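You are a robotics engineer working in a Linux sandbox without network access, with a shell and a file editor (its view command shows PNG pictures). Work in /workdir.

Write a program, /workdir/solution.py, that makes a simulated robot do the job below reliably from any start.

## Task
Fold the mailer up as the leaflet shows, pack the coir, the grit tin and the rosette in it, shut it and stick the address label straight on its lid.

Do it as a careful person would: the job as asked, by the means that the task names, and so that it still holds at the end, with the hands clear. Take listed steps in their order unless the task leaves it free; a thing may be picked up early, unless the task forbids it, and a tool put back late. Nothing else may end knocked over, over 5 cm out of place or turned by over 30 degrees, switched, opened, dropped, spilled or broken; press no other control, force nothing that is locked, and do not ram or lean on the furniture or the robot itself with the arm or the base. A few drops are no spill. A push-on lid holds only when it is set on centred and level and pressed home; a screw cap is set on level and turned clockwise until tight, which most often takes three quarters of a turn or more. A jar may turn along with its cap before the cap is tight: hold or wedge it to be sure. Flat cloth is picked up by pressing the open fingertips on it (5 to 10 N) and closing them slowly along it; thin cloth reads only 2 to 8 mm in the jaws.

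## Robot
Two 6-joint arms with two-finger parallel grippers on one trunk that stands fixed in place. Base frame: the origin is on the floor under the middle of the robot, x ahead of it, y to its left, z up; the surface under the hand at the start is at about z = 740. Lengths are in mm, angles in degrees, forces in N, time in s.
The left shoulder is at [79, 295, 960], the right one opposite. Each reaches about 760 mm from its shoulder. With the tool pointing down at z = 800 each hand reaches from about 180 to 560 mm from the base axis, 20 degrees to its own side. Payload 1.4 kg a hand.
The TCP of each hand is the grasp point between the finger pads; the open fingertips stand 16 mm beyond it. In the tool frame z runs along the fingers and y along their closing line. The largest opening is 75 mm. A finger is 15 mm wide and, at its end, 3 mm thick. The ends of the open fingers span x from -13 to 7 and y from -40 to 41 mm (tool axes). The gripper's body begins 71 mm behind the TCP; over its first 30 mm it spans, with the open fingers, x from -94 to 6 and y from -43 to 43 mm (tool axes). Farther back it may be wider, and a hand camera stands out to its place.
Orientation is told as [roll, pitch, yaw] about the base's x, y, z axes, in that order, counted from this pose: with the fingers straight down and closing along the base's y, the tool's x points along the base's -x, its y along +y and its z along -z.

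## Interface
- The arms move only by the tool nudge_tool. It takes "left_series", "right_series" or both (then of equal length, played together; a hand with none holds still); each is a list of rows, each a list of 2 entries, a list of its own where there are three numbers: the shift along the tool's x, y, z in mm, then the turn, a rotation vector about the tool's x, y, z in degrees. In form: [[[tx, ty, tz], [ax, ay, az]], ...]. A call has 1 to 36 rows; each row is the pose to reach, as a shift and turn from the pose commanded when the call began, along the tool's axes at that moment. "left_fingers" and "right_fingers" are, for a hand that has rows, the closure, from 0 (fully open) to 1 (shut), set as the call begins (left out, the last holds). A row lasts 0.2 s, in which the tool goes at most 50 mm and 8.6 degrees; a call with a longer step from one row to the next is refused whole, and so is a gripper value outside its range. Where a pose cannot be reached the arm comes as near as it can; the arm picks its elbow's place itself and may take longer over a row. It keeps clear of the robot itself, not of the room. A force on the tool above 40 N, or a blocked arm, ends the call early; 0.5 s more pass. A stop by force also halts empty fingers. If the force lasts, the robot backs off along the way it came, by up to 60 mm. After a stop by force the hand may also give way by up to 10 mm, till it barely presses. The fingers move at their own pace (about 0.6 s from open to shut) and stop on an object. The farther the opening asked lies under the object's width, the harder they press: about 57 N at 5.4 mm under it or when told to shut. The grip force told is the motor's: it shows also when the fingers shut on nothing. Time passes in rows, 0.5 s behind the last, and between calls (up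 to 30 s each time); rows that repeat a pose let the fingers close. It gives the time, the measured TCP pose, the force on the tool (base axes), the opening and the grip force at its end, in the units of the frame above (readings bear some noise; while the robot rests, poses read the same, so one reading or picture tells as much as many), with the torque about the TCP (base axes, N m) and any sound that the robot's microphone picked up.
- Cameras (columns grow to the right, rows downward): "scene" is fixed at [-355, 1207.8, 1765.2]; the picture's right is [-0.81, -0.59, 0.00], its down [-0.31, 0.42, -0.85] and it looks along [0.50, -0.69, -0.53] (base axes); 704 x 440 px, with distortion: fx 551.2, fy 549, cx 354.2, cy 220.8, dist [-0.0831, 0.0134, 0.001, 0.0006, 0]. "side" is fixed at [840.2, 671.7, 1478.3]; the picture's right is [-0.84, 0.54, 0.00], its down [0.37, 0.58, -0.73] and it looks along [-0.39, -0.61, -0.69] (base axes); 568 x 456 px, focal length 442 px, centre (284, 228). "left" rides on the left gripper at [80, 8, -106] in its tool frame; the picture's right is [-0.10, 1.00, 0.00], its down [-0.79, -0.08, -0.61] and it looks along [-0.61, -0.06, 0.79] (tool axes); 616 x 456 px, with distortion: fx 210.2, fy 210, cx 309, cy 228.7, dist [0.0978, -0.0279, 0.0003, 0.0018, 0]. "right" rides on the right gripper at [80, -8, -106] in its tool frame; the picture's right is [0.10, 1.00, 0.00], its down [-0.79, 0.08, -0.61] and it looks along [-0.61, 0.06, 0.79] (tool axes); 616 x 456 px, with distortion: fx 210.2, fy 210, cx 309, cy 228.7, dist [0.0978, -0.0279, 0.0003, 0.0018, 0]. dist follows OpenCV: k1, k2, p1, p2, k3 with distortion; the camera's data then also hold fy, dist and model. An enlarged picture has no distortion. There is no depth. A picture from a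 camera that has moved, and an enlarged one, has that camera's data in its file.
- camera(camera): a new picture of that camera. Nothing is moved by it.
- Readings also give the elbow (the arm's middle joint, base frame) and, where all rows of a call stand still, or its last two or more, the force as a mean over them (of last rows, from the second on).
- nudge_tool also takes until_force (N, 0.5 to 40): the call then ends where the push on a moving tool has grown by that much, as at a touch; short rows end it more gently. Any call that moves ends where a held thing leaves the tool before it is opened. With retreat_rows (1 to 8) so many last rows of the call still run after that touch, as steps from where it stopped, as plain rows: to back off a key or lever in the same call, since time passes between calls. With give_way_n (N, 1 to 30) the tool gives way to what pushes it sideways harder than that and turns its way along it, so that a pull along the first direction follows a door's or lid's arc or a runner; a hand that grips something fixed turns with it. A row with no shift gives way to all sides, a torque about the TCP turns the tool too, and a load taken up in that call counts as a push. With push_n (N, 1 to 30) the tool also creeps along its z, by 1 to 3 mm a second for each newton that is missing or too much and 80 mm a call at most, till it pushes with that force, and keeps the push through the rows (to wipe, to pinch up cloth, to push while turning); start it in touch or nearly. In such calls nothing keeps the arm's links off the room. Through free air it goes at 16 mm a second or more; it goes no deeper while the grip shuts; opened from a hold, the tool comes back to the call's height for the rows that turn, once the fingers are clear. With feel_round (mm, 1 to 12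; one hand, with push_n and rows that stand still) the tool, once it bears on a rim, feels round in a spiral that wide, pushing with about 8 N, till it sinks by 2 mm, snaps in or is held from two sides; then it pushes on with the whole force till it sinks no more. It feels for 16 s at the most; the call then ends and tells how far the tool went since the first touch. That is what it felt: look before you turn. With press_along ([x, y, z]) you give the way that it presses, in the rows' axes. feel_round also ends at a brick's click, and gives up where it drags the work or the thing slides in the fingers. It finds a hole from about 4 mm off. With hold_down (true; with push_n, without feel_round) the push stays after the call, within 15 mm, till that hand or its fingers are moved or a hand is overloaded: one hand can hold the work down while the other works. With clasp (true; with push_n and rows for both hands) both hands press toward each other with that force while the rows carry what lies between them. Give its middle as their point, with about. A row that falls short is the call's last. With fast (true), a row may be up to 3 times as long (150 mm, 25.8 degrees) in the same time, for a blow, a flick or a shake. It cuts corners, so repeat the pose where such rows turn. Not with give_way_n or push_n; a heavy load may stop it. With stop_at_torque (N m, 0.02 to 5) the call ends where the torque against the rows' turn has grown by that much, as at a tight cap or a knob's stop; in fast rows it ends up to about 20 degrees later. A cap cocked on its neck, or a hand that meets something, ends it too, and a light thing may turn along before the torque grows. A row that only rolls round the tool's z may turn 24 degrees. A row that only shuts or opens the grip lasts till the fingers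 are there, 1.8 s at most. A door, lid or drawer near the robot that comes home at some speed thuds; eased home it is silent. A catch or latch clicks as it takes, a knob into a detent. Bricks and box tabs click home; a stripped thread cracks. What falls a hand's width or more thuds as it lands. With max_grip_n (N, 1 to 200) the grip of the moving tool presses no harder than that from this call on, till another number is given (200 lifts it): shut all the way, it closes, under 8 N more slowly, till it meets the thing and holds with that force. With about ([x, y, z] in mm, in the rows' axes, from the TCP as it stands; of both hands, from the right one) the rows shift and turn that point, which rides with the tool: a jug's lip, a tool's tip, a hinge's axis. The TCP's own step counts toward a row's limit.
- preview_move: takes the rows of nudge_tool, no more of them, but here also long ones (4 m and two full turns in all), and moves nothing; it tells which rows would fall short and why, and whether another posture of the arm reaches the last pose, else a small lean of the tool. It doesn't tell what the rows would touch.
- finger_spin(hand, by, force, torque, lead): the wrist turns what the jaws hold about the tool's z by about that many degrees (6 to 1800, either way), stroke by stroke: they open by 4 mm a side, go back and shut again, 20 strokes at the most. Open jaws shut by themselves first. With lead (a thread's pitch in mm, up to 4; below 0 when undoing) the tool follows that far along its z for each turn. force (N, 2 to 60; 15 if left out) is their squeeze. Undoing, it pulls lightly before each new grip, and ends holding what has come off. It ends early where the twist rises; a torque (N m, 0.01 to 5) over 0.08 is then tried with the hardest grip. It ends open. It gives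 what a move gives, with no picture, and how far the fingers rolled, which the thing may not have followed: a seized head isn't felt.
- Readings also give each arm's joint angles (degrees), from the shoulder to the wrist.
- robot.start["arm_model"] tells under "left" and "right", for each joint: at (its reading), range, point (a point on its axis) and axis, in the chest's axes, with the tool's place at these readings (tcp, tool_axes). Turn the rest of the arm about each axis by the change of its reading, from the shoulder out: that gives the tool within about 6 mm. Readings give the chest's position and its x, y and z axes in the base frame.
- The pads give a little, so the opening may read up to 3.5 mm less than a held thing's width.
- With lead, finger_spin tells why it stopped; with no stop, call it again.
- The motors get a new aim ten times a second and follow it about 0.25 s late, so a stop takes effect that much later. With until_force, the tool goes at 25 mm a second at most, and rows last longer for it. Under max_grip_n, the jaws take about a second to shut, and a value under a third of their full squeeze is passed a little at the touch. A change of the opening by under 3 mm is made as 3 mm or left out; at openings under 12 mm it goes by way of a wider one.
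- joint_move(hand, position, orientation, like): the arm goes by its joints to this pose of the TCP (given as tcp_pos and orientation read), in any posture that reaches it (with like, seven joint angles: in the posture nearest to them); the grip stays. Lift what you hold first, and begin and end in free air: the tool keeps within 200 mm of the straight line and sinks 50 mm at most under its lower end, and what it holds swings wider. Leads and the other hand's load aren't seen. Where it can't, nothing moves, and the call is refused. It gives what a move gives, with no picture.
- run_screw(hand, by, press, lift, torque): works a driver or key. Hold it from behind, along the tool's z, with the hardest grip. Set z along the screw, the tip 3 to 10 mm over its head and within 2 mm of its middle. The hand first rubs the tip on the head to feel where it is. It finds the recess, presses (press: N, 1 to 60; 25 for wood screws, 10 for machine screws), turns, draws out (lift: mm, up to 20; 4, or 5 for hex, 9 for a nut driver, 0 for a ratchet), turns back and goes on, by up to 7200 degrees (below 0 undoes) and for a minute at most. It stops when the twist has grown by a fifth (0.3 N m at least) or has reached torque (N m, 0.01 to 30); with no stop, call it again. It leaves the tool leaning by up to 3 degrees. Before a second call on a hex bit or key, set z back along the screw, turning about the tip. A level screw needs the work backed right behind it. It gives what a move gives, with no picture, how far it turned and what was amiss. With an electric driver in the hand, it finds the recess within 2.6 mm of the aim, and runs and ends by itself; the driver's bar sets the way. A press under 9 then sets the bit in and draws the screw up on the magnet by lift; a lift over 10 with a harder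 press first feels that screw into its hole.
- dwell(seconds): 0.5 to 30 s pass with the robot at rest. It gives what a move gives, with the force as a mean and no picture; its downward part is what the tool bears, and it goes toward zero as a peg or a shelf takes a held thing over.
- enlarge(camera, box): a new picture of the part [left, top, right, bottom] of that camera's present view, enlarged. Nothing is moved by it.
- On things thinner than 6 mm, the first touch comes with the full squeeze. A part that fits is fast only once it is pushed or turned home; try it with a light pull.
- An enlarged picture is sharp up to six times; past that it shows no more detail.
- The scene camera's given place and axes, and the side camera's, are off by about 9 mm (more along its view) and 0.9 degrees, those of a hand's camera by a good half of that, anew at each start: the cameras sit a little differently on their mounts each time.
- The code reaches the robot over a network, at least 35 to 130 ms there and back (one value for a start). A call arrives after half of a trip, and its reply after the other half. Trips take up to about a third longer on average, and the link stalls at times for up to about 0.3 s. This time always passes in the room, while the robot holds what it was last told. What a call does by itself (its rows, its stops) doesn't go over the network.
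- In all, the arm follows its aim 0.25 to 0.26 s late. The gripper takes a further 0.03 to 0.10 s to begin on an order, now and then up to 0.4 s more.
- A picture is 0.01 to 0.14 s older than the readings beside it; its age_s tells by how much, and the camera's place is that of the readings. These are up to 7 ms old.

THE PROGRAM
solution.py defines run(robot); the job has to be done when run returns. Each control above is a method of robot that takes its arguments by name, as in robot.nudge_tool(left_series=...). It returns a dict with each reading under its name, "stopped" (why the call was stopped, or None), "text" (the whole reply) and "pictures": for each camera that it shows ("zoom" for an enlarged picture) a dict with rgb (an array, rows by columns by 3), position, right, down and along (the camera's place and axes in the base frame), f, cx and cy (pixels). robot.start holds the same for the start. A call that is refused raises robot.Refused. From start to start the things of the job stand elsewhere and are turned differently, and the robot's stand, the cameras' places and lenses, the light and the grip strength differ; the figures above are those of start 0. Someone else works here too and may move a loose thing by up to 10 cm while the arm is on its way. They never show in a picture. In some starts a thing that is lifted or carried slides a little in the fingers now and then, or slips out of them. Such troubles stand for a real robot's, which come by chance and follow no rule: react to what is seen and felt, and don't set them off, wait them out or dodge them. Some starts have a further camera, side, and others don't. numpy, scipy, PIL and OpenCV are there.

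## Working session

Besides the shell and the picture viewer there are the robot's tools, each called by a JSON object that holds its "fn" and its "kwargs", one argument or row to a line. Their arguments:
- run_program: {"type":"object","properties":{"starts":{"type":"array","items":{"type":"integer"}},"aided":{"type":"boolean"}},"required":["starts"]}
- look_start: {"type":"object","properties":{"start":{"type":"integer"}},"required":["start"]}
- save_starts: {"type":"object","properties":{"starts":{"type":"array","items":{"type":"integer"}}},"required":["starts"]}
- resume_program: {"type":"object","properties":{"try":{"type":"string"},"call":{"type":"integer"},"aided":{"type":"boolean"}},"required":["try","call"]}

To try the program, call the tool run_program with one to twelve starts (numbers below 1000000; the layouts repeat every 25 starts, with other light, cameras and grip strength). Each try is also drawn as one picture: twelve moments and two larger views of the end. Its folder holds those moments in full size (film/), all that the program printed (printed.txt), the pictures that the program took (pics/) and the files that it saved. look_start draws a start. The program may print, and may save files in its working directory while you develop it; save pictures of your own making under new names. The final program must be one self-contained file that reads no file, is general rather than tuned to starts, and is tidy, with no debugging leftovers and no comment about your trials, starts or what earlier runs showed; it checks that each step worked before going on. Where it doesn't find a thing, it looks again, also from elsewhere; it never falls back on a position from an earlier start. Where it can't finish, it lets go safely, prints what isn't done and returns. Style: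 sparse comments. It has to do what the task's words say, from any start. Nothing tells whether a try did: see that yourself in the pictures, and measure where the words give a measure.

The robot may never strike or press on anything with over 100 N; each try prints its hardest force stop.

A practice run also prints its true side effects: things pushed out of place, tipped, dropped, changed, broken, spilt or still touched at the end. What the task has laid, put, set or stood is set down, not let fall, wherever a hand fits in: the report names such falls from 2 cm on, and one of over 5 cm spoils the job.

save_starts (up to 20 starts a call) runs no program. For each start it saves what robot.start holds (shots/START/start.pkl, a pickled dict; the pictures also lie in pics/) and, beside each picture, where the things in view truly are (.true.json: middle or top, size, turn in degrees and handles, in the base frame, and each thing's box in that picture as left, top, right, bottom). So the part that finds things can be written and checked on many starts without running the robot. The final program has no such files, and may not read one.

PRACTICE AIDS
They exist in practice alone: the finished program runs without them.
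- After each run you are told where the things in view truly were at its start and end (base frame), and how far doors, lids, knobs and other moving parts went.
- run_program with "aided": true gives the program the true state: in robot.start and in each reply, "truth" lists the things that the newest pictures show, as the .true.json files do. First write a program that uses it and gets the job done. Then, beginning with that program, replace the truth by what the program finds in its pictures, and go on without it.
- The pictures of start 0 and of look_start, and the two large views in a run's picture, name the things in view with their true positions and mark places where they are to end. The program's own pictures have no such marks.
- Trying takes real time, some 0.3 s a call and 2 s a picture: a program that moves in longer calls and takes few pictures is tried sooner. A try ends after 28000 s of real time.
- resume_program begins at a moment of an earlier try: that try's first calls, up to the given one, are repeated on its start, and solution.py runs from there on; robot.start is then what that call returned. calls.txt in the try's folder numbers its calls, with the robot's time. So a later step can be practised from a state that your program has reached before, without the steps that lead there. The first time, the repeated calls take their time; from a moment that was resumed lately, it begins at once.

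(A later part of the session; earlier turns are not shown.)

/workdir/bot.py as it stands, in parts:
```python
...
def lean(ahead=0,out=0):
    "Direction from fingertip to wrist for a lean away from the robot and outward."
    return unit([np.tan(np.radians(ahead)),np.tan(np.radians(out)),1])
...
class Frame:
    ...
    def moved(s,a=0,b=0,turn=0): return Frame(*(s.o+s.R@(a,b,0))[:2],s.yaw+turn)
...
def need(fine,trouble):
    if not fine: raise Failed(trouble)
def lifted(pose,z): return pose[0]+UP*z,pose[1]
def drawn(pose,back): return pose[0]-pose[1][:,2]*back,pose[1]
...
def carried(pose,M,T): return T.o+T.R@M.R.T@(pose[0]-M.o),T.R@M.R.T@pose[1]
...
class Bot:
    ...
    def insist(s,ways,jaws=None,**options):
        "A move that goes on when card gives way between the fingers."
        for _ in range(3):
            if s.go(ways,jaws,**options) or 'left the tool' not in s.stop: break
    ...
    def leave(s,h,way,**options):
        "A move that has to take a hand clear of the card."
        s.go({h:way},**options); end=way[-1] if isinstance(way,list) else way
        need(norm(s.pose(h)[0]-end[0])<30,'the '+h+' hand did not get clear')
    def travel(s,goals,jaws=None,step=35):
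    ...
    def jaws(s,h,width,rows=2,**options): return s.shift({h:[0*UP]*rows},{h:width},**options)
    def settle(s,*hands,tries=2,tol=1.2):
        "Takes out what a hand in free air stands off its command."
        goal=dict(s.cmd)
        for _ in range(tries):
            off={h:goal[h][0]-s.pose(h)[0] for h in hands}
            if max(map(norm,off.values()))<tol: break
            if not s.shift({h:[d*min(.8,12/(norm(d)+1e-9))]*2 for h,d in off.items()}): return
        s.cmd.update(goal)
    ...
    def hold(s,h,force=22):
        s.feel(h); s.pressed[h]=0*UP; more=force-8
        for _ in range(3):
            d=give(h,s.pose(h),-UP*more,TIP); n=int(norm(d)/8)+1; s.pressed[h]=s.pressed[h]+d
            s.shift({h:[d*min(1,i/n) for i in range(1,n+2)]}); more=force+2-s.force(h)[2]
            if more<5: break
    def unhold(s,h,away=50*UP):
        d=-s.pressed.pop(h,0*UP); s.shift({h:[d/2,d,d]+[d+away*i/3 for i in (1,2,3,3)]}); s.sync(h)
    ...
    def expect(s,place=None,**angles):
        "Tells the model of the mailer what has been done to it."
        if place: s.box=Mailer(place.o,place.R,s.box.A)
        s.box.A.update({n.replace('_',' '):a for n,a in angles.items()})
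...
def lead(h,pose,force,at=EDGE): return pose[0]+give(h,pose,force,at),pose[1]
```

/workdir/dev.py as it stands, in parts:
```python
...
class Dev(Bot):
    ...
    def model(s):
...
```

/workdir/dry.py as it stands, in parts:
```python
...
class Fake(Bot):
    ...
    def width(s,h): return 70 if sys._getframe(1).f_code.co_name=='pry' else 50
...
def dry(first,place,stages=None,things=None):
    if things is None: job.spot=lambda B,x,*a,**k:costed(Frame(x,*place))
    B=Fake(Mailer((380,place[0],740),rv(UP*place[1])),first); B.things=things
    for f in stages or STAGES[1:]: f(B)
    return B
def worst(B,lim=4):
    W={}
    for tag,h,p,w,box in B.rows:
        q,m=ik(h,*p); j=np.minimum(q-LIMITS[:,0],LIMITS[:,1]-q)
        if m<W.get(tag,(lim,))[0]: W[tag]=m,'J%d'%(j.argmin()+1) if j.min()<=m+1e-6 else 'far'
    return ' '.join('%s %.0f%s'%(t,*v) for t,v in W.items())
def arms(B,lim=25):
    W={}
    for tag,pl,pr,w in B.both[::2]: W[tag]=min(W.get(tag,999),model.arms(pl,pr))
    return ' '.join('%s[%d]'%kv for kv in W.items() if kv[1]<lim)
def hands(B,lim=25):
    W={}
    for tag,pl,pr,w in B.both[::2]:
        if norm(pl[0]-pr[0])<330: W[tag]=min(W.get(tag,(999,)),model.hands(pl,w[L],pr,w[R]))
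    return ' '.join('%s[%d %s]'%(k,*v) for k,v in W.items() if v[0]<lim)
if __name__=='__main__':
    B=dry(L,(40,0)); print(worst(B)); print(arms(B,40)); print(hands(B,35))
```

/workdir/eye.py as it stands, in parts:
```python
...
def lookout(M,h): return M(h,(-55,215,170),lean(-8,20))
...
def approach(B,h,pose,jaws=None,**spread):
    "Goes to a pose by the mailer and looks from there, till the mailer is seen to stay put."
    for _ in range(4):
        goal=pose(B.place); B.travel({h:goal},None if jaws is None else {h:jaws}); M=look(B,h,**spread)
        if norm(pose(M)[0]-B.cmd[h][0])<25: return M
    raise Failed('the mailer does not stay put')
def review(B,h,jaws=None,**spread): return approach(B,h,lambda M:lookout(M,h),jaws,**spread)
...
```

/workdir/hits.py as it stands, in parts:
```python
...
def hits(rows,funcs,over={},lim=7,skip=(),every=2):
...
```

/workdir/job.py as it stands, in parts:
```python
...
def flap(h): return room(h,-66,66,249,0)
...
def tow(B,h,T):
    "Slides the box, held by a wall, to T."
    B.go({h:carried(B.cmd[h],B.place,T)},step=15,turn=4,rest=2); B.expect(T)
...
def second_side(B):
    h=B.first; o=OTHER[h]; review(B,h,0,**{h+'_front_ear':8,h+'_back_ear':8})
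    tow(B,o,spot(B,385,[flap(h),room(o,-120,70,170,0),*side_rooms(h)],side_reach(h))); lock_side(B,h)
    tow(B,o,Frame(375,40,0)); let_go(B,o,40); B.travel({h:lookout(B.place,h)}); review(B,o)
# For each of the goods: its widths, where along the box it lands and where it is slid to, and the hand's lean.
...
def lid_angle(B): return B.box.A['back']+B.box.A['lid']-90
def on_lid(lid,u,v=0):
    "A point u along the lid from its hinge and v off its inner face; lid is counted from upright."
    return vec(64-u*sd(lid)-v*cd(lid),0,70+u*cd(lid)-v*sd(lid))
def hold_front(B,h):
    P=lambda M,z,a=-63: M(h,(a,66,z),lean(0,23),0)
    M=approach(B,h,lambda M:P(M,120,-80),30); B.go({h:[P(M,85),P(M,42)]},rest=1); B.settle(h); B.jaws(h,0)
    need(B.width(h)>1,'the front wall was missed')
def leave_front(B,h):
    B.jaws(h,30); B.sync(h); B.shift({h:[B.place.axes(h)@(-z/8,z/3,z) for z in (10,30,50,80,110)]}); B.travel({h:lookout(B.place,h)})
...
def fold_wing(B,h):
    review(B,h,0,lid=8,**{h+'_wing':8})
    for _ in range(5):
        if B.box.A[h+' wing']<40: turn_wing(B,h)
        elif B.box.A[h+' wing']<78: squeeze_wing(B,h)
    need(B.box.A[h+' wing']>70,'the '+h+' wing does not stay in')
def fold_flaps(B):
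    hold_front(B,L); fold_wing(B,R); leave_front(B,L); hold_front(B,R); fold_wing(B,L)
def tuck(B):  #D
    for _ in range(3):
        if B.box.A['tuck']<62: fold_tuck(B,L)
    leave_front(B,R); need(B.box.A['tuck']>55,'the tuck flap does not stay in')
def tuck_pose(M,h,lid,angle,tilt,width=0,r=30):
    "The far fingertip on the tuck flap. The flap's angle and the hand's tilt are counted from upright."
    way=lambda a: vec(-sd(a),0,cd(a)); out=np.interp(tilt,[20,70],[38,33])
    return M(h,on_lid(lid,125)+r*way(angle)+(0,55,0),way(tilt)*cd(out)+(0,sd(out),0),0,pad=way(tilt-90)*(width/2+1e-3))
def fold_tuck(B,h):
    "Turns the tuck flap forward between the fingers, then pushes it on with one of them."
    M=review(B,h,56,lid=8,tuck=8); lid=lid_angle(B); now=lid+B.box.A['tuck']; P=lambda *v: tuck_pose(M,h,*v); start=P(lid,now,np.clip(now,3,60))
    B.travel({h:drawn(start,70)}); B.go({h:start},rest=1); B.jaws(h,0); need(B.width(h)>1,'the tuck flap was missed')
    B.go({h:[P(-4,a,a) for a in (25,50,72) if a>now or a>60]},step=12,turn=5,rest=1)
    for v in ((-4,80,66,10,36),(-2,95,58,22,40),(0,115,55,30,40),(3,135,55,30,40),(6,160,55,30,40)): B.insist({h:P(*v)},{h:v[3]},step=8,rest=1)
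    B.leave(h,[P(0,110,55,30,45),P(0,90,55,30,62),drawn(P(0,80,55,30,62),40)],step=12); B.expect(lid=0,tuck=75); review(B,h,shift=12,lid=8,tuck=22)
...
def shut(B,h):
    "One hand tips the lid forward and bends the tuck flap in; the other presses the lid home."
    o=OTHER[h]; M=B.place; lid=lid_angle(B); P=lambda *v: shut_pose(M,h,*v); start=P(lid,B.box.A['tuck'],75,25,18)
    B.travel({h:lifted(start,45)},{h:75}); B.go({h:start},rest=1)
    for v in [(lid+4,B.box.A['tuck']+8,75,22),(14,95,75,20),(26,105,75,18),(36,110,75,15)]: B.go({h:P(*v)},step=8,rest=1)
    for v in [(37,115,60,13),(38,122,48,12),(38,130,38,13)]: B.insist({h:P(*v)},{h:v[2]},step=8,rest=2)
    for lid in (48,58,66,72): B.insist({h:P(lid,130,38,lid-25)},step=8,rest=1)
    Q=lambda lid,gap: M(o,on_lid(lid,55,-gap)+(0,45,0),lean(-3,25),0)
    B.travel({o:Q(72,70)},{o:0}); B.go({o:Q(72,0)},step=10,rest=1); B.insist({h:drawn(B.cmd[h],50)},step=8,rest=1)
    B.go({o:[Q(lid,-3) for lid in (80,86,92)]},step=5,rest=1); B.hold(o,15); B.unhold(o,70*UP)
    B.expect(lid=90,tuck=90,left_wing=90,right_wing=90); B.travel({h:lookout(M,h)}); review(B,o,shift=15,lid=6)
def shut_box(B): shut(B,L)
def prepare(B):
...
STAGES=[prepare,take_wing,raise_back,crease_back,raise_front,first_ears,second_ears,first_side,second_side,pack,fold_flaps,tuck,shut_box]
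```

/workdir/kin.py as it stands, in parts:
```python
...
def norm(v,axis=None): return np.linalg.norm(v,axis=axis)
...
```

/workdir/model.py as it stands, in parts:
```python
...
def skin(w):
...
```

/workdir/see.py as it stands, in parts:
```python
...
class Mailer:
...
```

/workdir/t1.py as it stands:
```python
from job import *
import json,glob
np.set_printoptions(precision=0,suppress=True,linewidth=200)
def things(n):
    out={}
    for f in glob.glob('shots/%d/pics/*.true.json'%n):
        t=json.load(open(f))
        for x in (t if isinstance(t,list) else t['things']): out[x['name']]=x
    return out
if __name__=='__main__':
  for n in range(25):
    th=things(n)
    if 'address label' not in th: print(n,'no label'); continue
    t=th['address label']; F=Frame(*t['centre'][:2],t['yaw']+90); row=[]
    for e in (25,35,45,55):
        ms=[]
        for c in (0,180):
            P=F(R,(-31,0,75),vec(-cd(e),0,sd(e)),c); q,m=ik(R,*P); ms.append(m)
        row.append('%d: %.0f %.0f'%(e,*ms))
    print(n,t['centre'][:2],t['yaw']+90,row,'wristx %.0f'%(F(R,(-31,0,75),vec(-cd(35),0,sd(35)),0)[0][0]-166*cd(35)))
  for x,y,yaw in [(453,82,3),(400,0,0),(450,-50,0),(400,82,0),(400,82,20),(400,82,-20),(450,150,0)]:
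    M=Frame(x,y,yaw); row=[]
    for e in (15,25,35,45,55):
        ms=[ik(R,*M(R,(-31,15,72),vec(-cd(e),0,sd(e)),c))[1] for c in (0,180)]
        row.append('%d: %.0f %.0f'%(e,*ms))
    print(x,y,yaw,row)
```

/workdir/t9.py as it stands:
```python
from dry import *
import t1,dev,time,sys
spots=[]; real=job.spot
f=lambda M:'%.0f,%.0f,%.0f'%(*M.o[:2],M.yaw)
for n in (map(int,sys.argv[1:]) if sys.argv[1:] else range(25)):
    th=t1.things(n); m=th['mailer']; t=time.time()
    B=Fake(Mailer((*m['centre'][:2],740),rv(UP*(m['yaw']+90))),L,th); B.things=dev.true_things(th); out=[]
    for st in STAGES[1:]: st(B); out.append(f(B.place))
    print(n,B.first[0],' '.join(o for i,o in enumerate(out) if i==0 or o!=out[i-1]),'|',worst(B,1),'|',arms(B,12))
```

{"fn": "resume_program", "kwargs": {
  "try": "152_start13",
  "call": 405,
  "aided": true
}}

```text
start 13: the program ran to its end; ended at 832 s after 52 calls; force stops 0; side effects: parcel flap is still touched; picture: runs/153_start13/film.png
truly, at the start (base frame, mm): mailer middle [409.0, 68.0, 741.0], turned -92.0 degrees; coir middle [368.0, 440.0, 760.0], turned 103.0 degrees; mailer inside top [413.0, 68.0, 743.0], turned -92.0 degrees; grit tin middle [451.0, 459.0, 760.0], turned 103.0 degrees; rosette middle [533.0, 477.0, 766.0], turned 103.0 degrees; address label middle [503.0, -289.0, 815.0], turned -79.0 degrees; label feeder middle [539.0, -282.0, 777.0], turned -79.0 degrees; mailer right inner wall middle [403.0, -145.0, 741.0], turned to 0.0 degrees (shut 90.0, open 0.0); goods board middle [451.0, 459.0, 744.0], turned 103.0 degrees; mailer right wall top middle [404.0, -107.0, 741.0], turned to 0.0 degrees (shut 90.0, open 0.0); mailer right front ear middle [308.0, -58.0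, 741.0], turned to -0.0 degrees (shut 90.0, open 0.0); mailer right outer wall middle [405.0, -70.0, 741.0], turned to 0.0 degrees (shut 90.0, open 0.0); mailer right back ear middle [502.0, -63.0, 741.0], turned to 0.0 degrees (shut 90.0, open 0.0); mailer left inner wall middle [415.0, 281.0, 741.0], turned to 0.0 degrees (shut 90.0, open 0.0)
truly, at the end (base frame, mm): mailer middle [488.0, 309.0, 788.0], turned -3.0 degrees; coir middle [509.0, 299.0, 812.0], turned -4.0 degrees; mailer inside top [487.0, 313.0, 789.0], turned -3.0 degrees; grit tin middle [458.0, 309.0, 787.0], turned 113.0 degrees; rosette middle [413.0, 304.0, 771.0], turned 173.0 degrees; address label middle [503.0, -289.0, 815.0], turned -79.0 degrees; mailer tuck flap middle [407.0, 266.0, 944.0], turned to -27.5 degrees (shut 90.0, open 0.0); mailer left lid wing middle [365.0, 312.0, 825.0], turned to 88.3 degrees (shut 90.0, open 0.0); mailer lid middle [440.0, 326.0, 884.0], turned to 50.7 degrees (shut 90.0, open 0.0); mailer left wall top middle [367.0, 315.0, 805.0], turned to 85.6 degrees (shut 90.0, open 0.0); mailer left front ear middle [382.0, 278.0, 773.0], turned to 89.6 degrees (shut 90.0, open 0.0); mailer left inner wall middle [386.0, 314.0, 776.0], turned to 93.8 degrees (shut 90.0, open 0.0); mailer left outer wall middle [380.0, 314.0, 772.0], turned to 89.6 degrees (shut 90.0, open 0.0); mailer front wall middle [469.0, 245.0, 818.0], turned to 89.6 degrees (shut 90.0, open 0.0); mailer right lid wing middle [531.0, 305.0, 908.0], turned to 88.3 degrees (shut 90.0, open 0.0); mailer back wall middle [475.0, 373.0, 819.0], turned to 90.6 degrees (shut 90.0, open 0.0)
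truly, parts that move: mailer right inner wall turns from 90 (shut) to 0 (open) degrees: 0 at the start, 0 to 94.2 on the way, 94.2 at the end; mailer right wall top turns from 90 (shut) to 0 (open) degrees: 0 at the start, 0 to 86.2 on the way, 85.2 at the end; mailer right front ear turns from 90 (shut) to 0 (open) degrees: -0 at the start, -0 to 89.6 on the way, 89.6 at the end; mailer right outer wall turns from 90 (shut) to 0 (open) degrees: 0 at the start, 0 to 89.6 on the way, 89.6 at the end; mailer right back ear turns from 90 (shut) to 0 (open) degrees: 0 at the start, 0 to 0 on the way, 0 at the end; mailer left inner wall turns from 90 (shut) to 0 (open) degrees: 0 at the start, 0 to 93.8 on the way, 93.8 at the end; mailer left wall top turns from 90 (shut) to 0 (open) degrees: 85.5 at the start, 85.5 to 85.6 on the way, 85.6 at the end; mailer lid turns from 90 (shut) to 0 (open) degrees: -17.9 at the start, -17.9 to 88.9 on the way, 50.7 at the end
```

```bash
cd /workdir && ./lg | grep -v "sett\|approach"
```

```text
== tuck /405 t=709
407 fold_tuck:311 LOOK L q0.51 err -1 0 r-0.7 t0 lid=-13/-11 tuck=2/1?
408 fold_tuck:312 trav L 93 100 279 F -8 1 -5 w56.6
409 fold_tuck:312 go L 91 54 223 F 6 -2 2 w56.6
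410 fold_tuck:312 jaws L 88 53 222 F 6 -1 1 w2 tuck=10
411 fold_tuck:313 go L 42 55 204 F -1 4 5 w2 lid=0 tuck=71 !! the right forearm leant on something, up to 5 N
412 fold_tuck:314 insi L 37 54 206 F 1 -1 -4 w10.1 lid=2 tuck=61
413 fold_tuck:314 insi L 29 54 200 F 2 -2 -3 w22.6
414 fold_tuck:314 insi L 30 53 193 F -2 2 6 w30.8
415 fold_tuck:314 insi L 34 50 189 F 0 0 7 w30.8
416 fold_tuck:314 insi L 44 49 183 F -3 0 9 w31.2
417 fold_tuck:315 leav L -29 75 220 F 2 -2 -1 w30.4 lid=6 Rtop=86 !! the right forearm leant on something, up to 7 N
419 fold_tuck:315 LOOK L q0.51 err 0 0 r-0.7 t0 lid=6/6 tuck=63/60?
420 leave_front:275 jaws R -66 64 42 F 0 -1 1 w30
421 leave_front:275 shif R -75 97 149 F -2 0 -2 w30 lid=-4 tuck=34
422 leave_front:275 trav R -58 215 168 F 5 -1 0 w30
== shut_box /422 t=742
423 shut:322 trav L 48 5 290 F -6 7 -4 w74.9
424 shut:322 go L 45 10 240 F 6 -6 3 w74.9
425 shut:323 go L 32 12 216 F 6 -6 2 w74.9
426 shut:323 go L 28 11 197 F -4 4 -1 w74.9
427 shut:323 go L 14 12 170 F 1 -1 -1 w74.9 lid=8
428 shut:323 go L 13 12 160 F -5 5 10 w74.9 tuck=37
429 shut:324 insi L 13 14 157 F -4 4 14 w60.1 lid=24 tuck=30 tilt=7
430 shut:324 insi L 15 13 153 F -3 2 17 w48.4 lid=35 tuck=26 tilt=12
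431 shut:324 insi L -9 12 142 F -3 1 9 w36.3 lid=38 tuck=4 x=398 yaw=2 tilt=0 !! stopped in row 3 (left hand): the held thing left the tool; the commanded pose is now the measured one
432 shut:324 insi L -14 12 137 F -4 2 10 w36.3 lid=41 tuck=-2 Lwin=88
433 shut:325 insi L -29 13 118 F 2 -4 4 w37.1 back=91 lid=55 tuck=-12 Rwin=88
434 shut:325 insi L -35 12 105 F 2 -4 2 w37.1 lid=63 tuck=-9
435 shut:325 insi L -38 13 95 F -2 2 5 w37.1 lid=68 tuck=-5
436 shut:325 insi L -40 13 85 F -1 0 6 w37.1 lid=74
437 shut:327 trav R 18 45 152 F -8 6 -2 w0
438 shut:327 go R -9 47 86 F 3 0 7 w0 lid=80 tuck=-21
439 shut:327 insi L -79 16 113 F 2 -5 -5 w36.7
440 shut:328 go R -11 47 73 F -3 4 22 w0 lid=89 tuck=-39 y=46
441 shut:328 hold R -11 47 75 F -3 4 11 w0 x=400
442 shut:328 hold R -11 48 74 F 1 -1 15 w0
443 shut:328 unho R -13 48 136 F 1 1 -4 w0 lid=70 tuck=-6 x=403 y=48 yaw=0
444 shut:329 trav L -58 133 168 F -2 4 0 w37.1 lid=52 tuck=-31 x=476 y=310 yaw=85 tilt=25
445 shut:329 trav L -59 139 169 F 2 -6 2 w37.1 x=474
447 shut:329 LOOK R q0.16 err -281 65 r-85.0 t29 lid=86/51 tuck=90/-29
448 look:58 go R -490 -122 173 F 1 2 -1 w0 yaw=87
449 look:58 trav R -490 -122 173 F 1 2 0 w0 tuck=-29
450 shut:329 LOOK R q0.18 err -282 68 r-85.5 t29 lid=86/51 tuck=90/-29
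451 look:58 go R -488 -129 173 F 1 1 -1 w0 y=313
452 look:58 trav R -488 -153 199 F 0 6 1 w0 tilt=27
453 shut:329 LOOK R q0.16 err -271 74 r-86.1 t29 lid=87/51 tuck=90/-28
454 look:58 go R -489 -154 199 F 0 3 -1 w0
455 look:58 trav R -488 -179 223 F -1 2 -1 w0
FAILED the mailer is not to be seen as it should be
  ALL front 90 | back 91 | lid 51 | tuck -28 | left front ear 90 | left back ear 90 | left wing 88 | left outer 90 | left top 86 | left inner 94 | right front ear 90 | right back ear 90 | right wing 88 | right outer 90 | right top 85 | right inner 94 | M [472.
457 832.2 s camera
```

```bash
cd /workdir && python3 - <<'E'
s=open('/workdir/job.py').read()
s=s.replace('''def hold_front(B,h):
    P=lambda M,z,a=-63: M(h,(a,66,z),lean(0,23),0)
    M=approach(B,h,lambda M:P(M,120,-80),30); B.go({h:[P(M,85),P(M,42)]},rest=1)''','''def hold_front(B,h,b,out):
    P=lambda M,z,a=-63: M(h,(a,b,z),lean(0,out),0)
    M=approach(B,h,lambda M:P(M,120,-80),30); B.go({h:[P(M,85),P(M,45)]},rest=1)''')
s=s.replace("hold_front(B,L); fold_wing(B,R); leave_front(B,L); hold_front(B,R); fold_wing(B,L)","hold_front(B,R,66,23); fold_wing(B,L); leave_front(B,R); hold_front(B,L,52,42); fold_wing(B,R)")
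s=s.replace("fold_tuck(B,L)\n    leave_front(B,R)","fold_tuck(B,R)\n    leave_front(B,L)")
s=s.replace("def tuck_pose(M,h,lid,angle,tilt,width=0,r=30):","def tuck_pose(M,h,lid,angle,tilt,width=0,r=30,force=0):")
s=s.replace("    return M(h,on_lid(lid,125)+r*way(angle)+(0,55,0),way(tilt)*cd(out)+(0,sd(out),0),0,pad=way(tilt-90)*(width/2+1e-3))","    pose=M(h,on_lid(lid,125)+r*way(angle)+(0,45,0),way(tilt)*cd(out)+(0,sd(out),0),0,pad=way(tilt-90)*(width/2+1e-3))\n    return lead(h,pose,M.R@way(angle+90)*force,TIP)")
s=s.replace("((-4,80,66,10,36),(-2,95,58,22,40),(0,115,55,30,40),(3,135,55,30,40),(6,160,55,30,40))","((-4,80,68,8,34,5),(-4,95,60,20,38,6),(-2,115,55,30,38,6),(0,135,55,30,38,6),(4,158,55,30,38,6))")
open('/workdir/job.py','w').write(s)
s=open('/workdir/dry.py').read()
s=s.replace("if __name__","""def room_gaps(B,th,lim=12):
    "the hands' gaps to the feeder, the goods and the table"
    t=th['address label']; F=Frame(*t['centre'][:2],t['yaw']+90).moved(37.7); t=th['grit tin']; G=Frame(*t['centre'][:2],t['yaw']); W={}; packed=False
    for tag,h,p,w,box in B.rows[::2]:
        P,names=model.skin(10*round(w/10)); X=P@p[1].T+p[0]; f=tag.split(':')[0]; packed|=f=='put'
        for k,M,size in (('feeder',F,(60,59,77)),('board',G,(50,130,9)),('goods',G,(30,112,42))):
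            if k!='feeder' and f=='fetch' or k=='goods' and packed: continue
            d=abs((X-M.o)@M.R)-size; d=norm(np.maximum(d,0),1)+np.minimum(d.max(1),0); i=d.argmin()
            if k=='feeder' and f=='peel' and names[i][:3] in ('tip','fin'): continue
            W[tag]=min(W.get(tag,(999,)),(round(d[i]),k+'/'+names[i]))
        far=np.array([n[:3] not in ('tip','fin') for n in names]); W[tag]=min(W[tag] if tag in W else (999,),(round(X[far,2].min()-740),'table'))
    return ' '.join('%s[%d %s]'%(k,*v) for k,v in W.items() if v[0]<lim)
if __name__""")
open('/workdir/dry.py','w').write(s)
s=open('/workdir/t9.py').read()
s=s.replace("arms(B,12))","arms(B,12),'|',room_gaps(B,th,6))")
open('/workdir/t9.py','w').write(s)
s=open('/workdir/hits.py').read()
open('/workdir/hits.py','w').write(s)
E
python3 dry.py; for t in 60 80 100; do python3 hits.py hold_front skip=ear,base,front lid=2 tuck=$t left_wing=86 right_wing=86 | tail -1; done; python3 hits.py fold_tuck skip=ear,base,tuck lid=0; time python3 t9.py 13 4 9 0
```

```text
fold_ear:148L -3far fold_ear:148R 1far squeeze_wing:289L -4J4 squeeze_wing:291L 0J4
hold_front:272[9] turn_wing:280[32] shut:328[36]
fold_ear:149[1 cam/root-] fold_ear:150[5 cam/root-] hold_front:272[1 body/root-] turn_wing:280[30 body/root-] shut:328[17 fin+/body] shut:329[20 tip+/body] shut:330[1 body/body]
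hold_front:272R tuck/roo 5 @-72,116,137; tuck/ARM 2 @-63,66,45
13 l 310,60,-0 405,40,-0 405,36,-0 385,30,-0 385,80,-4 375,40,-0 | fold_ear:148L -2far squeeze_wing:289L -4J4 squeeze_wing:291L 0J4 | hold_front:272[9] | fold_ear:149R[-5 feeder/motor]
4 l 310,90,-0 375,100,8 376,96,8 385,110,-0 355,140,-4 375,40,-0 | pinch_wing:67L -2J4 raise_back:100L -4J6 crease_back:108R -2far crease_back:110L -3J6 crease_back:110R -1far crease_back:111L 0J6 crease_back:112L 1J6 crease_back:112R -2J4 fold_ear:148L -11far fold_ear:149R -0J6 fold_ear:150R -0J6 squeeze_wing:289L -4J4 squeeze_wing:291L 0J4 | hold_front:272[9] | fold_ear:149R[-3 feeder/motor]
9 l 310,90,-0 375,90,8 376,86,8 385,110,-0 385,140,-0 375,40,-0 | pinch_wing:67L -2J4 fold_ear:148L -11far fold_ear:148R -3far squeeze_wing:289L -4J4 squeeze_wing:291L 0J4 | hold_front:272[9] | fold_ear:149R[1 feeder/motor] raise_side:189R[5 feeder/body]
0 l 310,60,-0 390,10,-0 390,6,-0 385,0,-0 385,100,-0 375,40,-0 | fold_ear:148L -0far fold_ear:148R 0far squeeze_wing:289L -4J4 squeeze_wing:291L 0J4 | hold_front:272[9] | pinch_wing:69L[-16 goods/fin+] pinch_wing:70L[-19 goods/fin+] fold_ear:149L[-1 goods/body] fold_ear:149R[-1 feeder/motor]
real	0m22.243s
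user	0m21.771s
sys	0m0.052s
```

```bash
cd /workdir && python3 - <<'E'
s=open('/workdir/job.py').read()
s=s.replace("    hold_front(B,R,66,23);","    B.travel({L:lookout(B.place,L)}); hold_front(B,R,66,23);")
s=s.replace("def shut_box(B): shut(B,L)","def shut_box(B): shut(B,L)")
open('/workdir/job.py','w').write(s)
E
cat > t13.py <<'E'
from dry import *
import sys
for x,y,yaw in [(375,40,0),(375,10,0),(360,10,0),(375,-10,0),(360,40,0),(390,10,0)]:
    B=Fake(Mailer((x,y,740),rv(UP*yaw),dict(front=90,back=90,lid=-18,**{h+' '+k:90 for h in SG for k in ('front ear','back ear','outer','top','inner')})),L)
    for f in STAGES[STAGES.index(pack):]: f(B)
    print(x,y,yaw,worst(B,5),'|',arms(B,25),'|',hands(B,12))
E
python3 t13.py
```

```text
375 40 0 squeeze_wing:289L -2J4 squeeze_wing:291L 3J4 |  | shut:330[1 body/body]
375 10 0  |  | shut:330[1 root+/body]
360 10 0  |  | shut:330[1 root+/body]
375 -10 0  |  | shut:330[1 root+/body]
360 40 0 squeeze_wing:289L 0J4 squeeze_wing:291L 4J4 |  | shut:330[1 body/body]
390 10 0  |  | shut:330[2 root+/body]
```

```bash
cd /workdir && python3 - <<'E'
s=open('/workdir/job.py').read()
s=s.replace("tow(B,o,Frame(375,40,0))","tow(B,o,Frame(375,10,0))")
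s=s.replace("""B.hold(o,15); B.unhold(o,70*UP)
    B.expect(lid=90,tuck=90,left_wing=90,right_wing=90); B.travel({h:lookout(M,h)}); review(B,o,shift=15,lid=6)""","""B.hold(o,15)
    B.go({h:lifted(carried(B.cmd[h],M,M.moved(-20,SG[h]*60)),20)}); B.travel({h:lookout(M,h)}); B.unhold(o,70*UP)
    B.expect(lid=90,tuck=90,left_wing=90,right_wing=90); review(B,o,shift=15,lid=6)""")
open('/workdir/job.py','w').write(s)
E
python3 t13.py | sed -n 2p; ./lg 146 | grep "=="
```

```text
375 10 0  |  | 
== first_ears /142 t=241
== second_ears /177 t=317
== first_side /193 t=359
== second_side /236 t=423
== end /281 t=493
```

{"fn": "resume_program", "kwargs": {
  "try": "146_start13",
  "call": 236,
  "aided": true
}}

```text
start 13: the program ran to its end; ended at 800 s after 219 calls; force stops 0; side effects: none; picture: runs/154_start13/film.png
truly, at the start (base frame, mm): mailer middle [409.0, 68.0, 741.0], turned -92.0 degrees; coir middle [368.0, 440.0, 760.0], turned 103.0 degrees; mailer inside top [413.0, 68.0, 743.0], turned -92.0 degrees; grit tin middle [451.0, 459.0, 760.0], turned 103.0 degrees; rosette middle [533.0, 477.0, 766.0], turned 103.0 degrees; address label middle [503.0, -289.0, 815.0], turned -79.0 degrees; label feeder middle [539.0, -282.0, 777.0], turned -79.0 degrees; mailer right inner wall middle [403.0, -145.0, 741.0], turned to 0.0 degrees (shut 90.0, open 0.0); goods board middle [451.0, 459.0, 744.0], turned 103.0 degrees; mailer right wall top middle [404.0, -107.0, 741.0], turned to 0.0 degrees (shut 90.0, open 0.0); mailer right front ear middle [308.0, -58.0, 741.0], turned to -0.0 degrees (shut 90.0, open 0.0); mailer right outer wall middle [405.0, -70.0, 741.0], turned to 0.0 degrees (shut 90.0, open 0.0); mailer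 right back ear middle [502.0, -63.0, 741.0], turned to 0.0 degrees (shut 90.0, open 0.0); mailer left inner wall middle [415.0, 281.0, 741.0], turned to 0.0 degrees (shut 90.0, open 0.0)
truly, at the end (base frame, mm): mailer middle [393.0, 5.0, 741.0], turned -92.0 degrees; coir middle [387.0, -38.0, 754.0], turned -92.0 degrees; mailer inside top [397.0, 5.0, 743.0], turned -92.0 degrees; grit tin middle [389.0, 21.0, 754.0], turned 27.0 degrees; rosette middle [392.0, 68.0, 760.0], turned 89.0 degrees; address label middle [503.0, -289.0, 815.0], turned -79.0 degrees; mailer right lid wing middle [421.0, -92.0, 871.0], turned to 82.7 degrees (shut 90.0, open 0.0); mailer left lid wing middle [428.0, 98.0, 871.0], turned to 84.7 degrees (shut 90.0, open 0.0); mailer left wall top middle [397.0, 105.0, 811.0], turned to 82.7 degrees (shut 90.0, open 0.0); mailer right wall top middle [389.0, -95.0, 811.0], turned to 85.4 degrees (shut 90.0, open 0.0); mailer left front ear middle [361.0, 106.0, 775.0], turned to 89.6 degrees (shut 90.0, open 0.0); mailer right front ear middle [354.0, -94.0, 775.0], turned to 89.6 degrees (shut 90.0, open 0.0); mailer left outer wall middle [397.0, 108.0, 776.0], turned to 89.6 degrees (shut 90.0, open 0.0); mailer right outer wall middle [389.0, -99.0, 776.0], turned to 89.6 degrees (shut 90.0, open 0.0); mailer left inner wall middle [396.0, 101.0, 777.0], turned to 96.6 degrees (shut 90.0, open 0.0); mailer right inner wall middle [389.0, -91.0, 777.0], turned to 94.0 degrees (shut 90.0, open 0.0)
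truly, parts that move: mailer right inner wall turns from 90 (shut) to 0 (open) degrees: 0 at the start, 0 to 110.6 on the way, 94 at the end; mailer right wall top turns from 90 (shut) to 0 (open) degrees: 0 at the start, 0 to 92.9 on the way, 85.4 at the end; mailer right front ear turns from 90 (shut) to 0 (open) degrees: -0 at the start, -1.2 to 164 on the way, 89.6 at the end; mailer right outer wall turns from 90 (shut) to 0 (open) degrees: 0 at the start, 0 to 90.4 on the way, 89.6 at the end; mailer right back ear turns from 90 (shut) to 0 (open) degrees: 0 at the start, -39.9 to 172 on the way, 89.6 at the end; mailer left inner wall turns from 90 (shut) to 0 (open) degrees: 0 at the start, 0 to 110.9 on the way, 96.6 at the end; mailer front wall turns from 90 (shut) to 0 (open) degrees: 92.3 at the start, 84.4 to 93.8 on the way, 90 at the end; mailer back wall turns from 90 (shut) to 0 (open) degrees: 91.6 at the start, 77.7 to 93 on the way, 91.1 at the end
```

```bash
cd /workdir && ./lg | grep -v "sett\|approach" | grep "==\|!!\|FAIL\|tuck\|shut\|SPY\|ALL\|_wing:2.. LOOK\|hold_front"
```

```text
== second_side /236 t=423
265 seat:204 go L -1 101 40 F -5 3 23 w9.4 Ltop=80 Linn=100 !! heard: click, click
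== pack /281 t=492
283 SPY coir None
283 SPY grit tin err [2.6 3.8]  [451.0, 459.0, 760.0] 0
285 SPY coir None
287 SPY coir err [4.6 1.4] r-0.6 [368.0, 440.0, 760.0] 0
289 SPY coir err [2.9 2.2] r-0.4 [368.0, 440.0, 760.0] 0
309 SPY grit tin err [4.7 0.9]  [451.0, 459.0, 760.0] 0
348 SPY coir err [ 2.4 -3. ] r-2.4 [379.0, -35.0, 754.0] 0
348 SPY grit tin err [-0.1 -0.5]  [381.0, 23.0, 754.0] 0
== fold_flaps /348 t=601
351 hold_front:272 LOOK R q0.38 err 0 1 r0.1 t0 Lwin=8/1 Ltop=91/82 Rbe=83/90
352 hold_front:272 go R -65 65 45 F -1 -1 2 w29.6
354 hold_front:272 jaws R -65 65 45 F -2 1 1 w2.3 y=9
356 fold_wing:294 LOOK L q0.53 err 0 1 r-0.2 t0 lid=-18/-18? Lwin=9/1? Ltop=91/82 Rbe=83/90
364 turn_wing:282 LOOK L q0.52 err -1 1 r-0.2 t0 lid=-7/-6 Lwin=47/48 Rbe=83/90
376 squeeze_wing:292 LOOK L q0.51 err -1 -1 r-1.0 t0 lid=-14/-13 Lwin=88/85? Rbe=83/90
381 hold_front:272 LOOK L q0.47 err -1 0 r-0.6 t0 Ltop=91/82 Linn=88/97
382 hold_front:272 go L -63 55 49 F 0 0 4 w30
385 hold_front:272 jaws L -65 53 45 F 1 0 1 w2.3
387 fold_wing:294 LOOK R q0.45 err -2 1 r0.4 t0 lid=-14/-13? Ltop=91/82 Linn=88/97 Rwin=1/0?
395 turn_wing:282 LOOK R q0.45 err -1 0 r-0.5 t0 lid=-6/-13? Ltop=90/83 Linn=88/97 Rwin=47/49
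408 squeeze_wing:292 LOOK R q0.44 err 0 -1 r0.0 t0 lid=-14/-11? Ltop=90/83 Linn=88/97 Rwin=85/83?
== tuck /408 t=712
410 fold_tuck:312 LOOK R q0.45 err 0 -1 r-0.2 t0 lid=-14/-11? tuck=1/1? Ltop=90/83 Linn=88/97
411 fold_tuck:313 trav R 101 91 277 F -11 2 -5 w56.2
412 fold_tuck:313 go R 98 45 224 F 0 1 3 w56.2
413 fold_tuck:313 jaws R 95 46 221 F 2 0 3 w2 tuck=15
414 fold_tuck:314 go R 42 47 204 F 0 3 5 w2 lid=-2 tuck=74
415 fold_tuck:315 insi R 35 48 193 F 0 1 2 w8.2 lid=10 tuck=57
416 fold_tuck:315 insi R 28 51 178 F -1 0 -2 w20.7 lid=17 tuck=42
417 fold_tuck:315 insi R 29 52 168 F -2 1 0 w29.6 tuck=38
418 fold_tuck:315 insi R 36 52 167 F -4 3 7 w30 tuck=40
419 fold_tuck:315 insi R 46 52 169 F -6 5 8 w30 lid=12 tuck=45
420 fold_tuck:316 leav R -30 67 217 F 4 -2 0 w29.6 back=91 tuck=37
422 fold_tuck:316 LOOK R q0.41 err 0 0 r-0.7 t0 lid=14/14 tuck=38/37? Ltop=90/83 Linn=88/97
424 fold_tuck:312 LOOK R q0.42 err -2 2 r-0.6 t0 lid=14/14 tuck=38/37? Ltop=90/83 Linn=88/97
425 fold_tuck:313 trav R -44 84 239 F 4 -2 2 w56.6
426 fold_tuck:313 go R 1 47 204 F -5 3 -1 w56.6
427 fold_tuck:313 jaws R 3 45 207 F -4 4 1 w2
428 fold_tuck:314 go R 42 45 204 F -1 4 7 w2 lid=-2 tuck=74
429 fold_tuck:315 insi R 33 44 191 F -4 5 5 w8.2 lid=13 tuck=55
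430 fold_tuck:315 insi R 26 45 178 F 0 0 -3 w20.3 lid=18 tuck=44
431 fold_tuck:315 insi R 26 47 169 F 0 -1 -2 w30.4 tuck=39
432 fold_tuck:315 insi R 35 47 169 F -5 2 8 w30.4 lid=15 tuck=43
433 fold_tuck:315 insi R 45 47 171 F -5 3 8 w30.8 lid=11 tuck=49
434 fold_tuck:316 leav R -31 63 218 F 4 -3 0 w30.4 tuck=38
436 fold_tuck:316 LOOK R q0.41 err 0 0 r-0.9 t0 lid=13/14 tuck=40/38? Ltop=90/83 Linn=88/97
438 fold_tuck:312 LOOK R q0.42 err 0 0 r-0.9 t0 lid=14/14 tuck=40/38? Ltop=90/83 Linn=88/97
439 fold_tuck:313 trav R -41 86 238 F 4 -3 1 w56.2
440 fold_tuck:313 go R 6 49 204 F -5 4 0 w56.2
441 fold_tuck:313 jaws R 8 47 207 F -2 2 1 w2
442 fold_tuck:314 go R 45 47 203 F -1 1 4 w2 lid=-2 tuck=74
443 fold_tuck:315 insi R 35 47 191 F -2 1 2 w8.6 lid=12 tuck=56
444 fold_tuck:315 insi R 28 48 179 F 0 -1 1 w20.7 lid=16 tuck=44
445 fold_tuck:315 insi R 29 49 168 F -2 0 1 w29.6 tuck=39
446 fold_tuck:315 insi R 38 49 169 F -6 4 8 w30 lid=14 tuck=45
447 fold_tuck:315 insi R 49 49 171 F -5 3 7 w30 lid=10 tuck=50
448 fold_tuck:316 leav R -30 64 217 F 4 -2 0 w29.6 tuck=39
450 fold_tuck:316 LOOK R q0.42 err 0 1 r-0.8 t0 lid=12/13 tuck=42/39? Ltop=90/83 Linn=88/97
FAILED the tuck flap does not stay in
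  ALL front 90 | back 91 | lid 4 | tuck 38 | left front ear 90 | left back ear 90 | left wing 85 | left outer 90 | left top 83 | left inner 97 | right front ear 90 | right back ear 90 | right wing 83 | right outer 90 | right top 85 | right inner 94 | M [384.3 
```

```bash
cd /workdir && python3 - <<'E'
s=open('/workdir/job.py').read()
a=s.index("def tuck_pose"); b=s.index("def shut_box")
s=s[:a]+'''def way(angle): return vec(-sd(angle),0,cd(angle))
def tuck_pose(M,h,lid,angle):
    "The hand on the tuck flap, whose angle is counted from upright."
    out=np.interp(angle,[20,70],[38,28])
    return M(h,on_lid(lid,125)+30*way(angle)+(0,35,0),way(max(angle,3))*cd(out)+(0,sd(out),0),0)
def fold_tuck(B,h):
    M=review(B,h,56,lid=8,tuck=8); lid=lid_angle(B); now=lid+B.box.A['tuck']; P=lambda *v: tuck_pose(M,h,*v)
    B.travel({h:drawn(P(lid,now),70)}); B.go({h:P(lid,now)},rest=1); B.jaws(h,0)
    if B.width(h)>1: B.go({h:[P(-5,max(now,25)),P(-8,50),P(-12,76),P(-30,80),P(-10,62),P(-5,48)]},step=12,turn=5,rest=1)
    B.jaws(h,30); B.leave(h,drawn(B.cmd[h],70),rest=1); B.expect(lid=-10,tuck=50); review(B,h,shift=12,lid=8,tuck=22)
def shut_pose(M,h,lid,tuck,width,tilt,r=46,gap=2,force=0):
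    "The near fingertip on the tuck flap."
    pose=M(h,on_lid(lid,125)+r*way(lid+tuck)-gap*way(lid+tuck+90)+(0,10,0),lean(-tilt,8),0,pad=way(tilt+90)*width/2)
    return lead(h,pose,M.R@way(lid+tuck+90)*force,TIP)
def shut(B,h):
    "One hand tips the lid forward and bends the tuck flap in; the other presses the lid home."
    o=OTHER[h]; M=B.place; lid=lid_angle(B); tuck=B.box.A['tuck']; P=lambda *v: shut_pose(M,h,*v); start=P(lid,tuck,75,25,48,18)
    B.travel({h:lifted(start,45)},{h:75}); B.go({h:start},rest=1); B.settle(h)
    for v in [(lid+4,tuck,75,24,48),(20,tuck+4,75,20,48),(38,tuck+10,75,16,48,2,1),(38,76,75,14,46,2,2),(34,92,75,14,44,2,3),(30,108,75,14,42,2,4)]: B.go({h:P(*v)},step=8,rest=1)
    for v in [(34,115,60,13,42),(37,122,48,12,42),(38,130,38,13,42)]: B.insist({h:P(*v)},{h:v[2]},step=8,rest=2)
    for lid in (48,58,66,72): B.insist({h:P(lid,130,38,lid-25,42)},step=8,rest=1)
    Q=lambda lid,gap: M(o,on_lid(lid,55,-gap)+(0,45,0),lean(-3,25),0)
    B.travel({o:Q(72,70)},{o:0}); B.go({o:Q(72,0)},step=10,rest=1); B.insist({h:drawn(B.cmd[h],50)},step=8,rest=1)
    B.go({o:[Q(lid,-3) for lid in (80,86,92)]},step=5,rest=1); B.hold(o,15)
    B.go({h:lifted(carried(B.cmd[h],M,M.moved(-20,SG[h]*60)),20)}); B.travel({h:lookout(M,h)}); B.unhold(o,70*UP)
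    B.expect(lid=90,tuck=90,left_wing=90,right_wing=90); review(B,o,shift=15,lid=6)
'''+s[b:]
s=s.replace("if B.box.A['tuck']<62","if B.box.A['tuck']<35").replace("need(B.box.A['tuck']>55","need(B.box.A['tuck']>30")
open('/workdir/job.py','w').write(s)
E
python3 t13.py | sed -n 2p; python3 hits.py fold_tuck skip=ear,base,tuck lid=-30 | tail -3
```

```text
375 10 0 shut:322L 1far |  | 
```

{"fn": "resume_program", "kwargs": {
  "try": "154_start13",
  "call": 408,
  "aided": true
}}

```text
start 13: the program ran to its end; ended at 806 s after 44 calls; force stops 0; side effects: none; picture: runs/155_start13/film.png
truly, at the start (base frame, mm): mailer middle [409.0, 68.0, 741.0], turned -92.0 degrees; coir middle [368.0, 440.0, 760.0], turned 103.0 degrees; mailer inside top [413.0, 68.0, 743.0], turned -92.0 degrees; grit tin middle [451.0, 459.0, 760.0], turned 103.0 degrees; rosette middle [533.0, 477.0, 766.0], turned 103.0 degrees; address label middle [503.0, -289.0, 815.0], turned -79.0 degrees; label feeder middle [539.0, -282.0, 777.0], turned -79.0 degrees; mailer right inner wall middle [403.0, -145.0, 741.0], turned to 0.0 degrees (shut 90.0, open 0.0); goods board middle [451.0, 459.0, 744.0], turned 103.0 degrees; mailer right wall top middle [404.0, -107.0, 741.0], turned to 0.0 degrees (shut 90.0, open 0.0); mailer right front ear middle [308.0, -58.0, 741.0], turned to -0.0 degrees (shut 90.0, open 0.0); mailer right outer wall middle [405.0, -70.0, 741.0], turned to 0.0 degrees (shut 90.0, open 0.0); mailer right back ear middle [502.0, -63.0, 741.0], turned to 0.0 degrees (shut 90.0, open 0.0); mailer left inner wall middle [415.0, 281.0, 741.0], turned to 0.0 degrees (shut 90.0, open 0.0)
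truly, at the end (base frame, mm): mailer middle [447.0, 2.0, 741.0], turned -92.0 degrees; coir middle [485.0, -42.0, 754.0], turned -92.0 degrees; mailer inside top [451.0, 2.0, 743.0], turned -92.0 degrees; grit tin middle [484.0, 17.0, 754.0], turned 26.0 degrees; rosette middle [488.0, 65.0, 760.0], turned 84.0 degrees; address label middle [503.0, -289.0, 815.0], turned -79.0 degrees; mailer right lid wing middle [439.0, -91.0, 822.0], turned to 88.5 degrees (shut 90.0, open 0.0); mailer right wall top middle [444.0, -98.0, 811.0], turned to 85.4 degrees (shut 90.0, open 0.0); mailer left lid wing middle [445.0, 95.0, 822.0], turned to 88.5 degrees (shut 90.0, open 0.0); mailer left wall top middle [450.0, 102.0, 811.0], turned to 82.7 degrees (shut 90.0, open 0.0); mailer right outer wall middle [443.0, -102.0, 776.0], turned to 89.6 degrees (shut 90.0, open 0.0); mailer right inner wall middle [444.0, -95.0, 777.0], turned to 94.0 degrees (shut 90.0, open 0.0); mailer left front ear middle [416.0, 103.0, 774.0], turned to 89.6 degrees (shut 90.0, open 0.0); mailer left outer wall middle [450.0, 105.0, 776.0], turned to 89.7 degrees (shut 90.0, open 0.0); mailer left inner wall middle [450.0, 98.0, 777.0], turned to 96.6 degrees (shut 90.0, open 0.0); mailer tuck flap middle [375.0, 4.0, 887.0], turned to 12.8 degrees (shut 90.0, open 0.0)
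truly, parts that move: mailer right inner wall turns from 90 (shut) to 0 (open) degrees: 0 at the start, 0 to 94 on the way, 94 at the end; mailer right wall top turns from 90 (shut) to 0 (open) degrees: 0 at the start, 0 to 87.9 on the way, 85.4 at the end; mailer right front ear turns from 90 (shut) to 0 (open) degrees: -0 at the start, -0 to 90 on the way, 89.6 at the end; mailer right outer wall turns from 90 (shut) to 0 (open) degrees: 0 at the start, 0 to 90.3 on the way, 89.6 at the end; mailer right back ear turns from 90 (shut) to 0 (open) degrees: 0 at the start, 0 to 0 on the way, 0 at the end; mailer left inner wall turns from 90 (shut) to 0 (open) degrees: 0 at the start, 0 to 110.9 on the way, 96.6 at the end; mailer left lid wing turns from 90 (shut) to 0 (open) degrees: 7.9 at the start, 1.2 to 160.3 on the way, 88.5 at the end; mailer left front ear turns from 90 (shut) to 0 (open) degrees: 90.7 at the start, 89.5 to 90.7 on the way, 89.6 at the end
```

```bash
cd /workdir && ./lg | grep -v "sett\|approach"
```

```text
== tuck /408 t=712
410 fold_tuck:311 LOOK R q0.45 err 0 -1 r-0.1 t0 lid=-14/-11? tuck=1/1? Ltop=90/83 Linn=88/97
411 fold_tuck:312 trav R 100 81 278 F -10 4 -6 w56.2
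412 fold_tuck:312 go R 98 36 223 F 0 0 2 w56.2
413 fold_tuck:312 jaws R 95 35 223 F -1 1 3 w2 tuck=15
414 fold_tuck:313 go R 49 40 218 F 0 -4 -4 w2 lid=-5 tuck=54 x=391
415 fold_tuck:314 jaws R 48 39 215 F 0 -1 -4 w30 tuck=52
416 fold_tuck:314 leav R 7 74 257 F 4 -3 0 w30
418 fold_tuck:314 LOOK R q0.42 err 0 -1 r-0.7 t0 lid=-5/-4 tuck=50/52? Ltop=91/83 Linn=88/97
419 leave_front:275 jaws L -66 54 45 F -1 0 -1 w30.4
420 leave_front:275 shif L -75 86 154 F 0 -1 -3 w30.4
421 leave_front:275 trav L -51 212 169 F -5 0 0 w30.4
== shut_box /421 t=742
422 shut:322 trav L 85 3 302 F -5 5 -4 w74.9
423 shut:322 go L 81 7 253 F 8 -8 4 w74.9
426 shut:323 go L 66 10 241 F -2 3 -3 w74.9 lid=-0 tuck=57
427 shut:323 go L 12 13 214 F 6 -5 2 w74.9 lid=19 tuck=61
428 shut:323 go L -21 15 177 F 3 -4 6 w74.9 back=91 lid=21 tuck=52
429 shut:323 go L -4 16 175 F -4 2 16 w74.9 lid=24 tilt=6
430 shut:323 go L 16 13 176 F -4 4 15 w74.9 x=391 tilt=13
431 shut:323 go L 36 12 176 F -4 5 10 w74.9 tilt=19
432 shut:324 insi L 37 12 173 F 2 3 20 w60.8
433 shut:324 insi L -16 14 141 F -1 1 6 w48.4 lid=86 tuck=26 Lwin=89 Rwin=89 x=408 tilt=44
434 shut:324 insi L -21 15 136 F 1 -3 10 w37.1 front=91 lid=92 tuck=8 tilt=41
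435 shut:325 insi L -68 16 118 F 2 -5 0 w36.7 lid=68 tuck=-8 Rtop=85 x=439 y=5 tilt=0
436 shut:325 insi L -75 15 103 F 3 -4 -1 w36.7 lid=72 tuck=-4
437 shut:325 insi L -76 15 93 F 0 0 4 w36.7 lid=75 tuck=1
438 shut:325 insi L -79 15 83 F -1 1 4 w36.7 lid=79 tuck=4
439 shut:327 trav R -15 44 155 F -8 4 -2 w0
440 shut:327 go R -40 47 89 F 2 2 5 w0 tuck=-1
441 shut:327 insi L -114 15 115 F 3 -5 -3 w36.7 lid=81 tuck=13
442 shut:328 go R -41 46 74 F -2 5 21 w0 lid=88 tuck=8
443 shut:328 hold R -41 46 76 F -3 5 10 w0
444 shut:328 hold R -41 47 75 F 0 1 17 w0
445 shut:329 go L -133 75 136 F 0 -4 0 w36.7
446 shut:329 trav L -101 222 167 F -6 0 -2 w36.7
447 shut:329 trav L -105 217 168 F 5 1 1 w36.7
448 shut:329 unho R -38 45 140 F 1 1 -4 w0 lid=57 tuck=13
450 shut:330 LOOK R q0.21 err -28 0 r-0.1 t0 lid=92/57? Ltop=91/83 Linn=88/97
452 shut:330 LOOK R q0.34 err 0 0 r-0.2 t0 lid=86/57? Ltop=91/83 Linn=88/97
== end /452 t=806
452 805.8 s camera
```

```bash
cd /workdir && python3 - <<'E'
s=open('/workdir/job.py').read()
a=s.index("def shut_pose"); b=s.index("    Q=lambda lid,gap")
s=s[:a]+'''def shut_pose(M,h,lid,tuck,width,tilt,force=0,gap=2):
    "The near fingertip on the tuck flap."
    pose=M(h,on_lid(lid,125)+45*way(lid+tuck)-gap*way(lid+tuck+90)+(0,10,0),lean(-tilt,8),0,pad=way(tilt+90)*width/2)
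    return lead(h,pose,M.R@way(lid+tuck+90)*force,TIP)
def shut(B,h):
    "One hand tips the lid forward and bends the tuck flap in; the other presses the lid home."
    o=OTHER[h]; M=B.place; lid=lid_angle(B); tuck=B.box.A['tuck']; P=lambda *v: shut_pose(M,h,*v); start=P(lid,tuck,75,28,0,18)
    B.travel({h:drawn(start,35)},{h:75}); B.go({h:start},rest=1); B.settle(h)
    for v in [(lid+4,tuck,75,26),(20,tuck+8,75,20,1),(23,80,75,17,2),(24,95,75,15,3),(25,110,75,13,4)]: B.go({h:P(*v)},step=8,rest=1)
    for v in [(26,118,58,11,3),(27,130,44,10,1),(28,144,30,10)]: B.insist({h:P(*v)},{h:v[2]},step=8,rest=2)
    for lid in (40,50,58,66,72): B.insist({h:P(lid,144,30,lid-22)},step=8,rest=1)
'''+s[b:]
open('/workdir/job.py','w').write(s)
E
python3 t13.py | sed -n 2p
```

```text
375 10 0  |  | 
```

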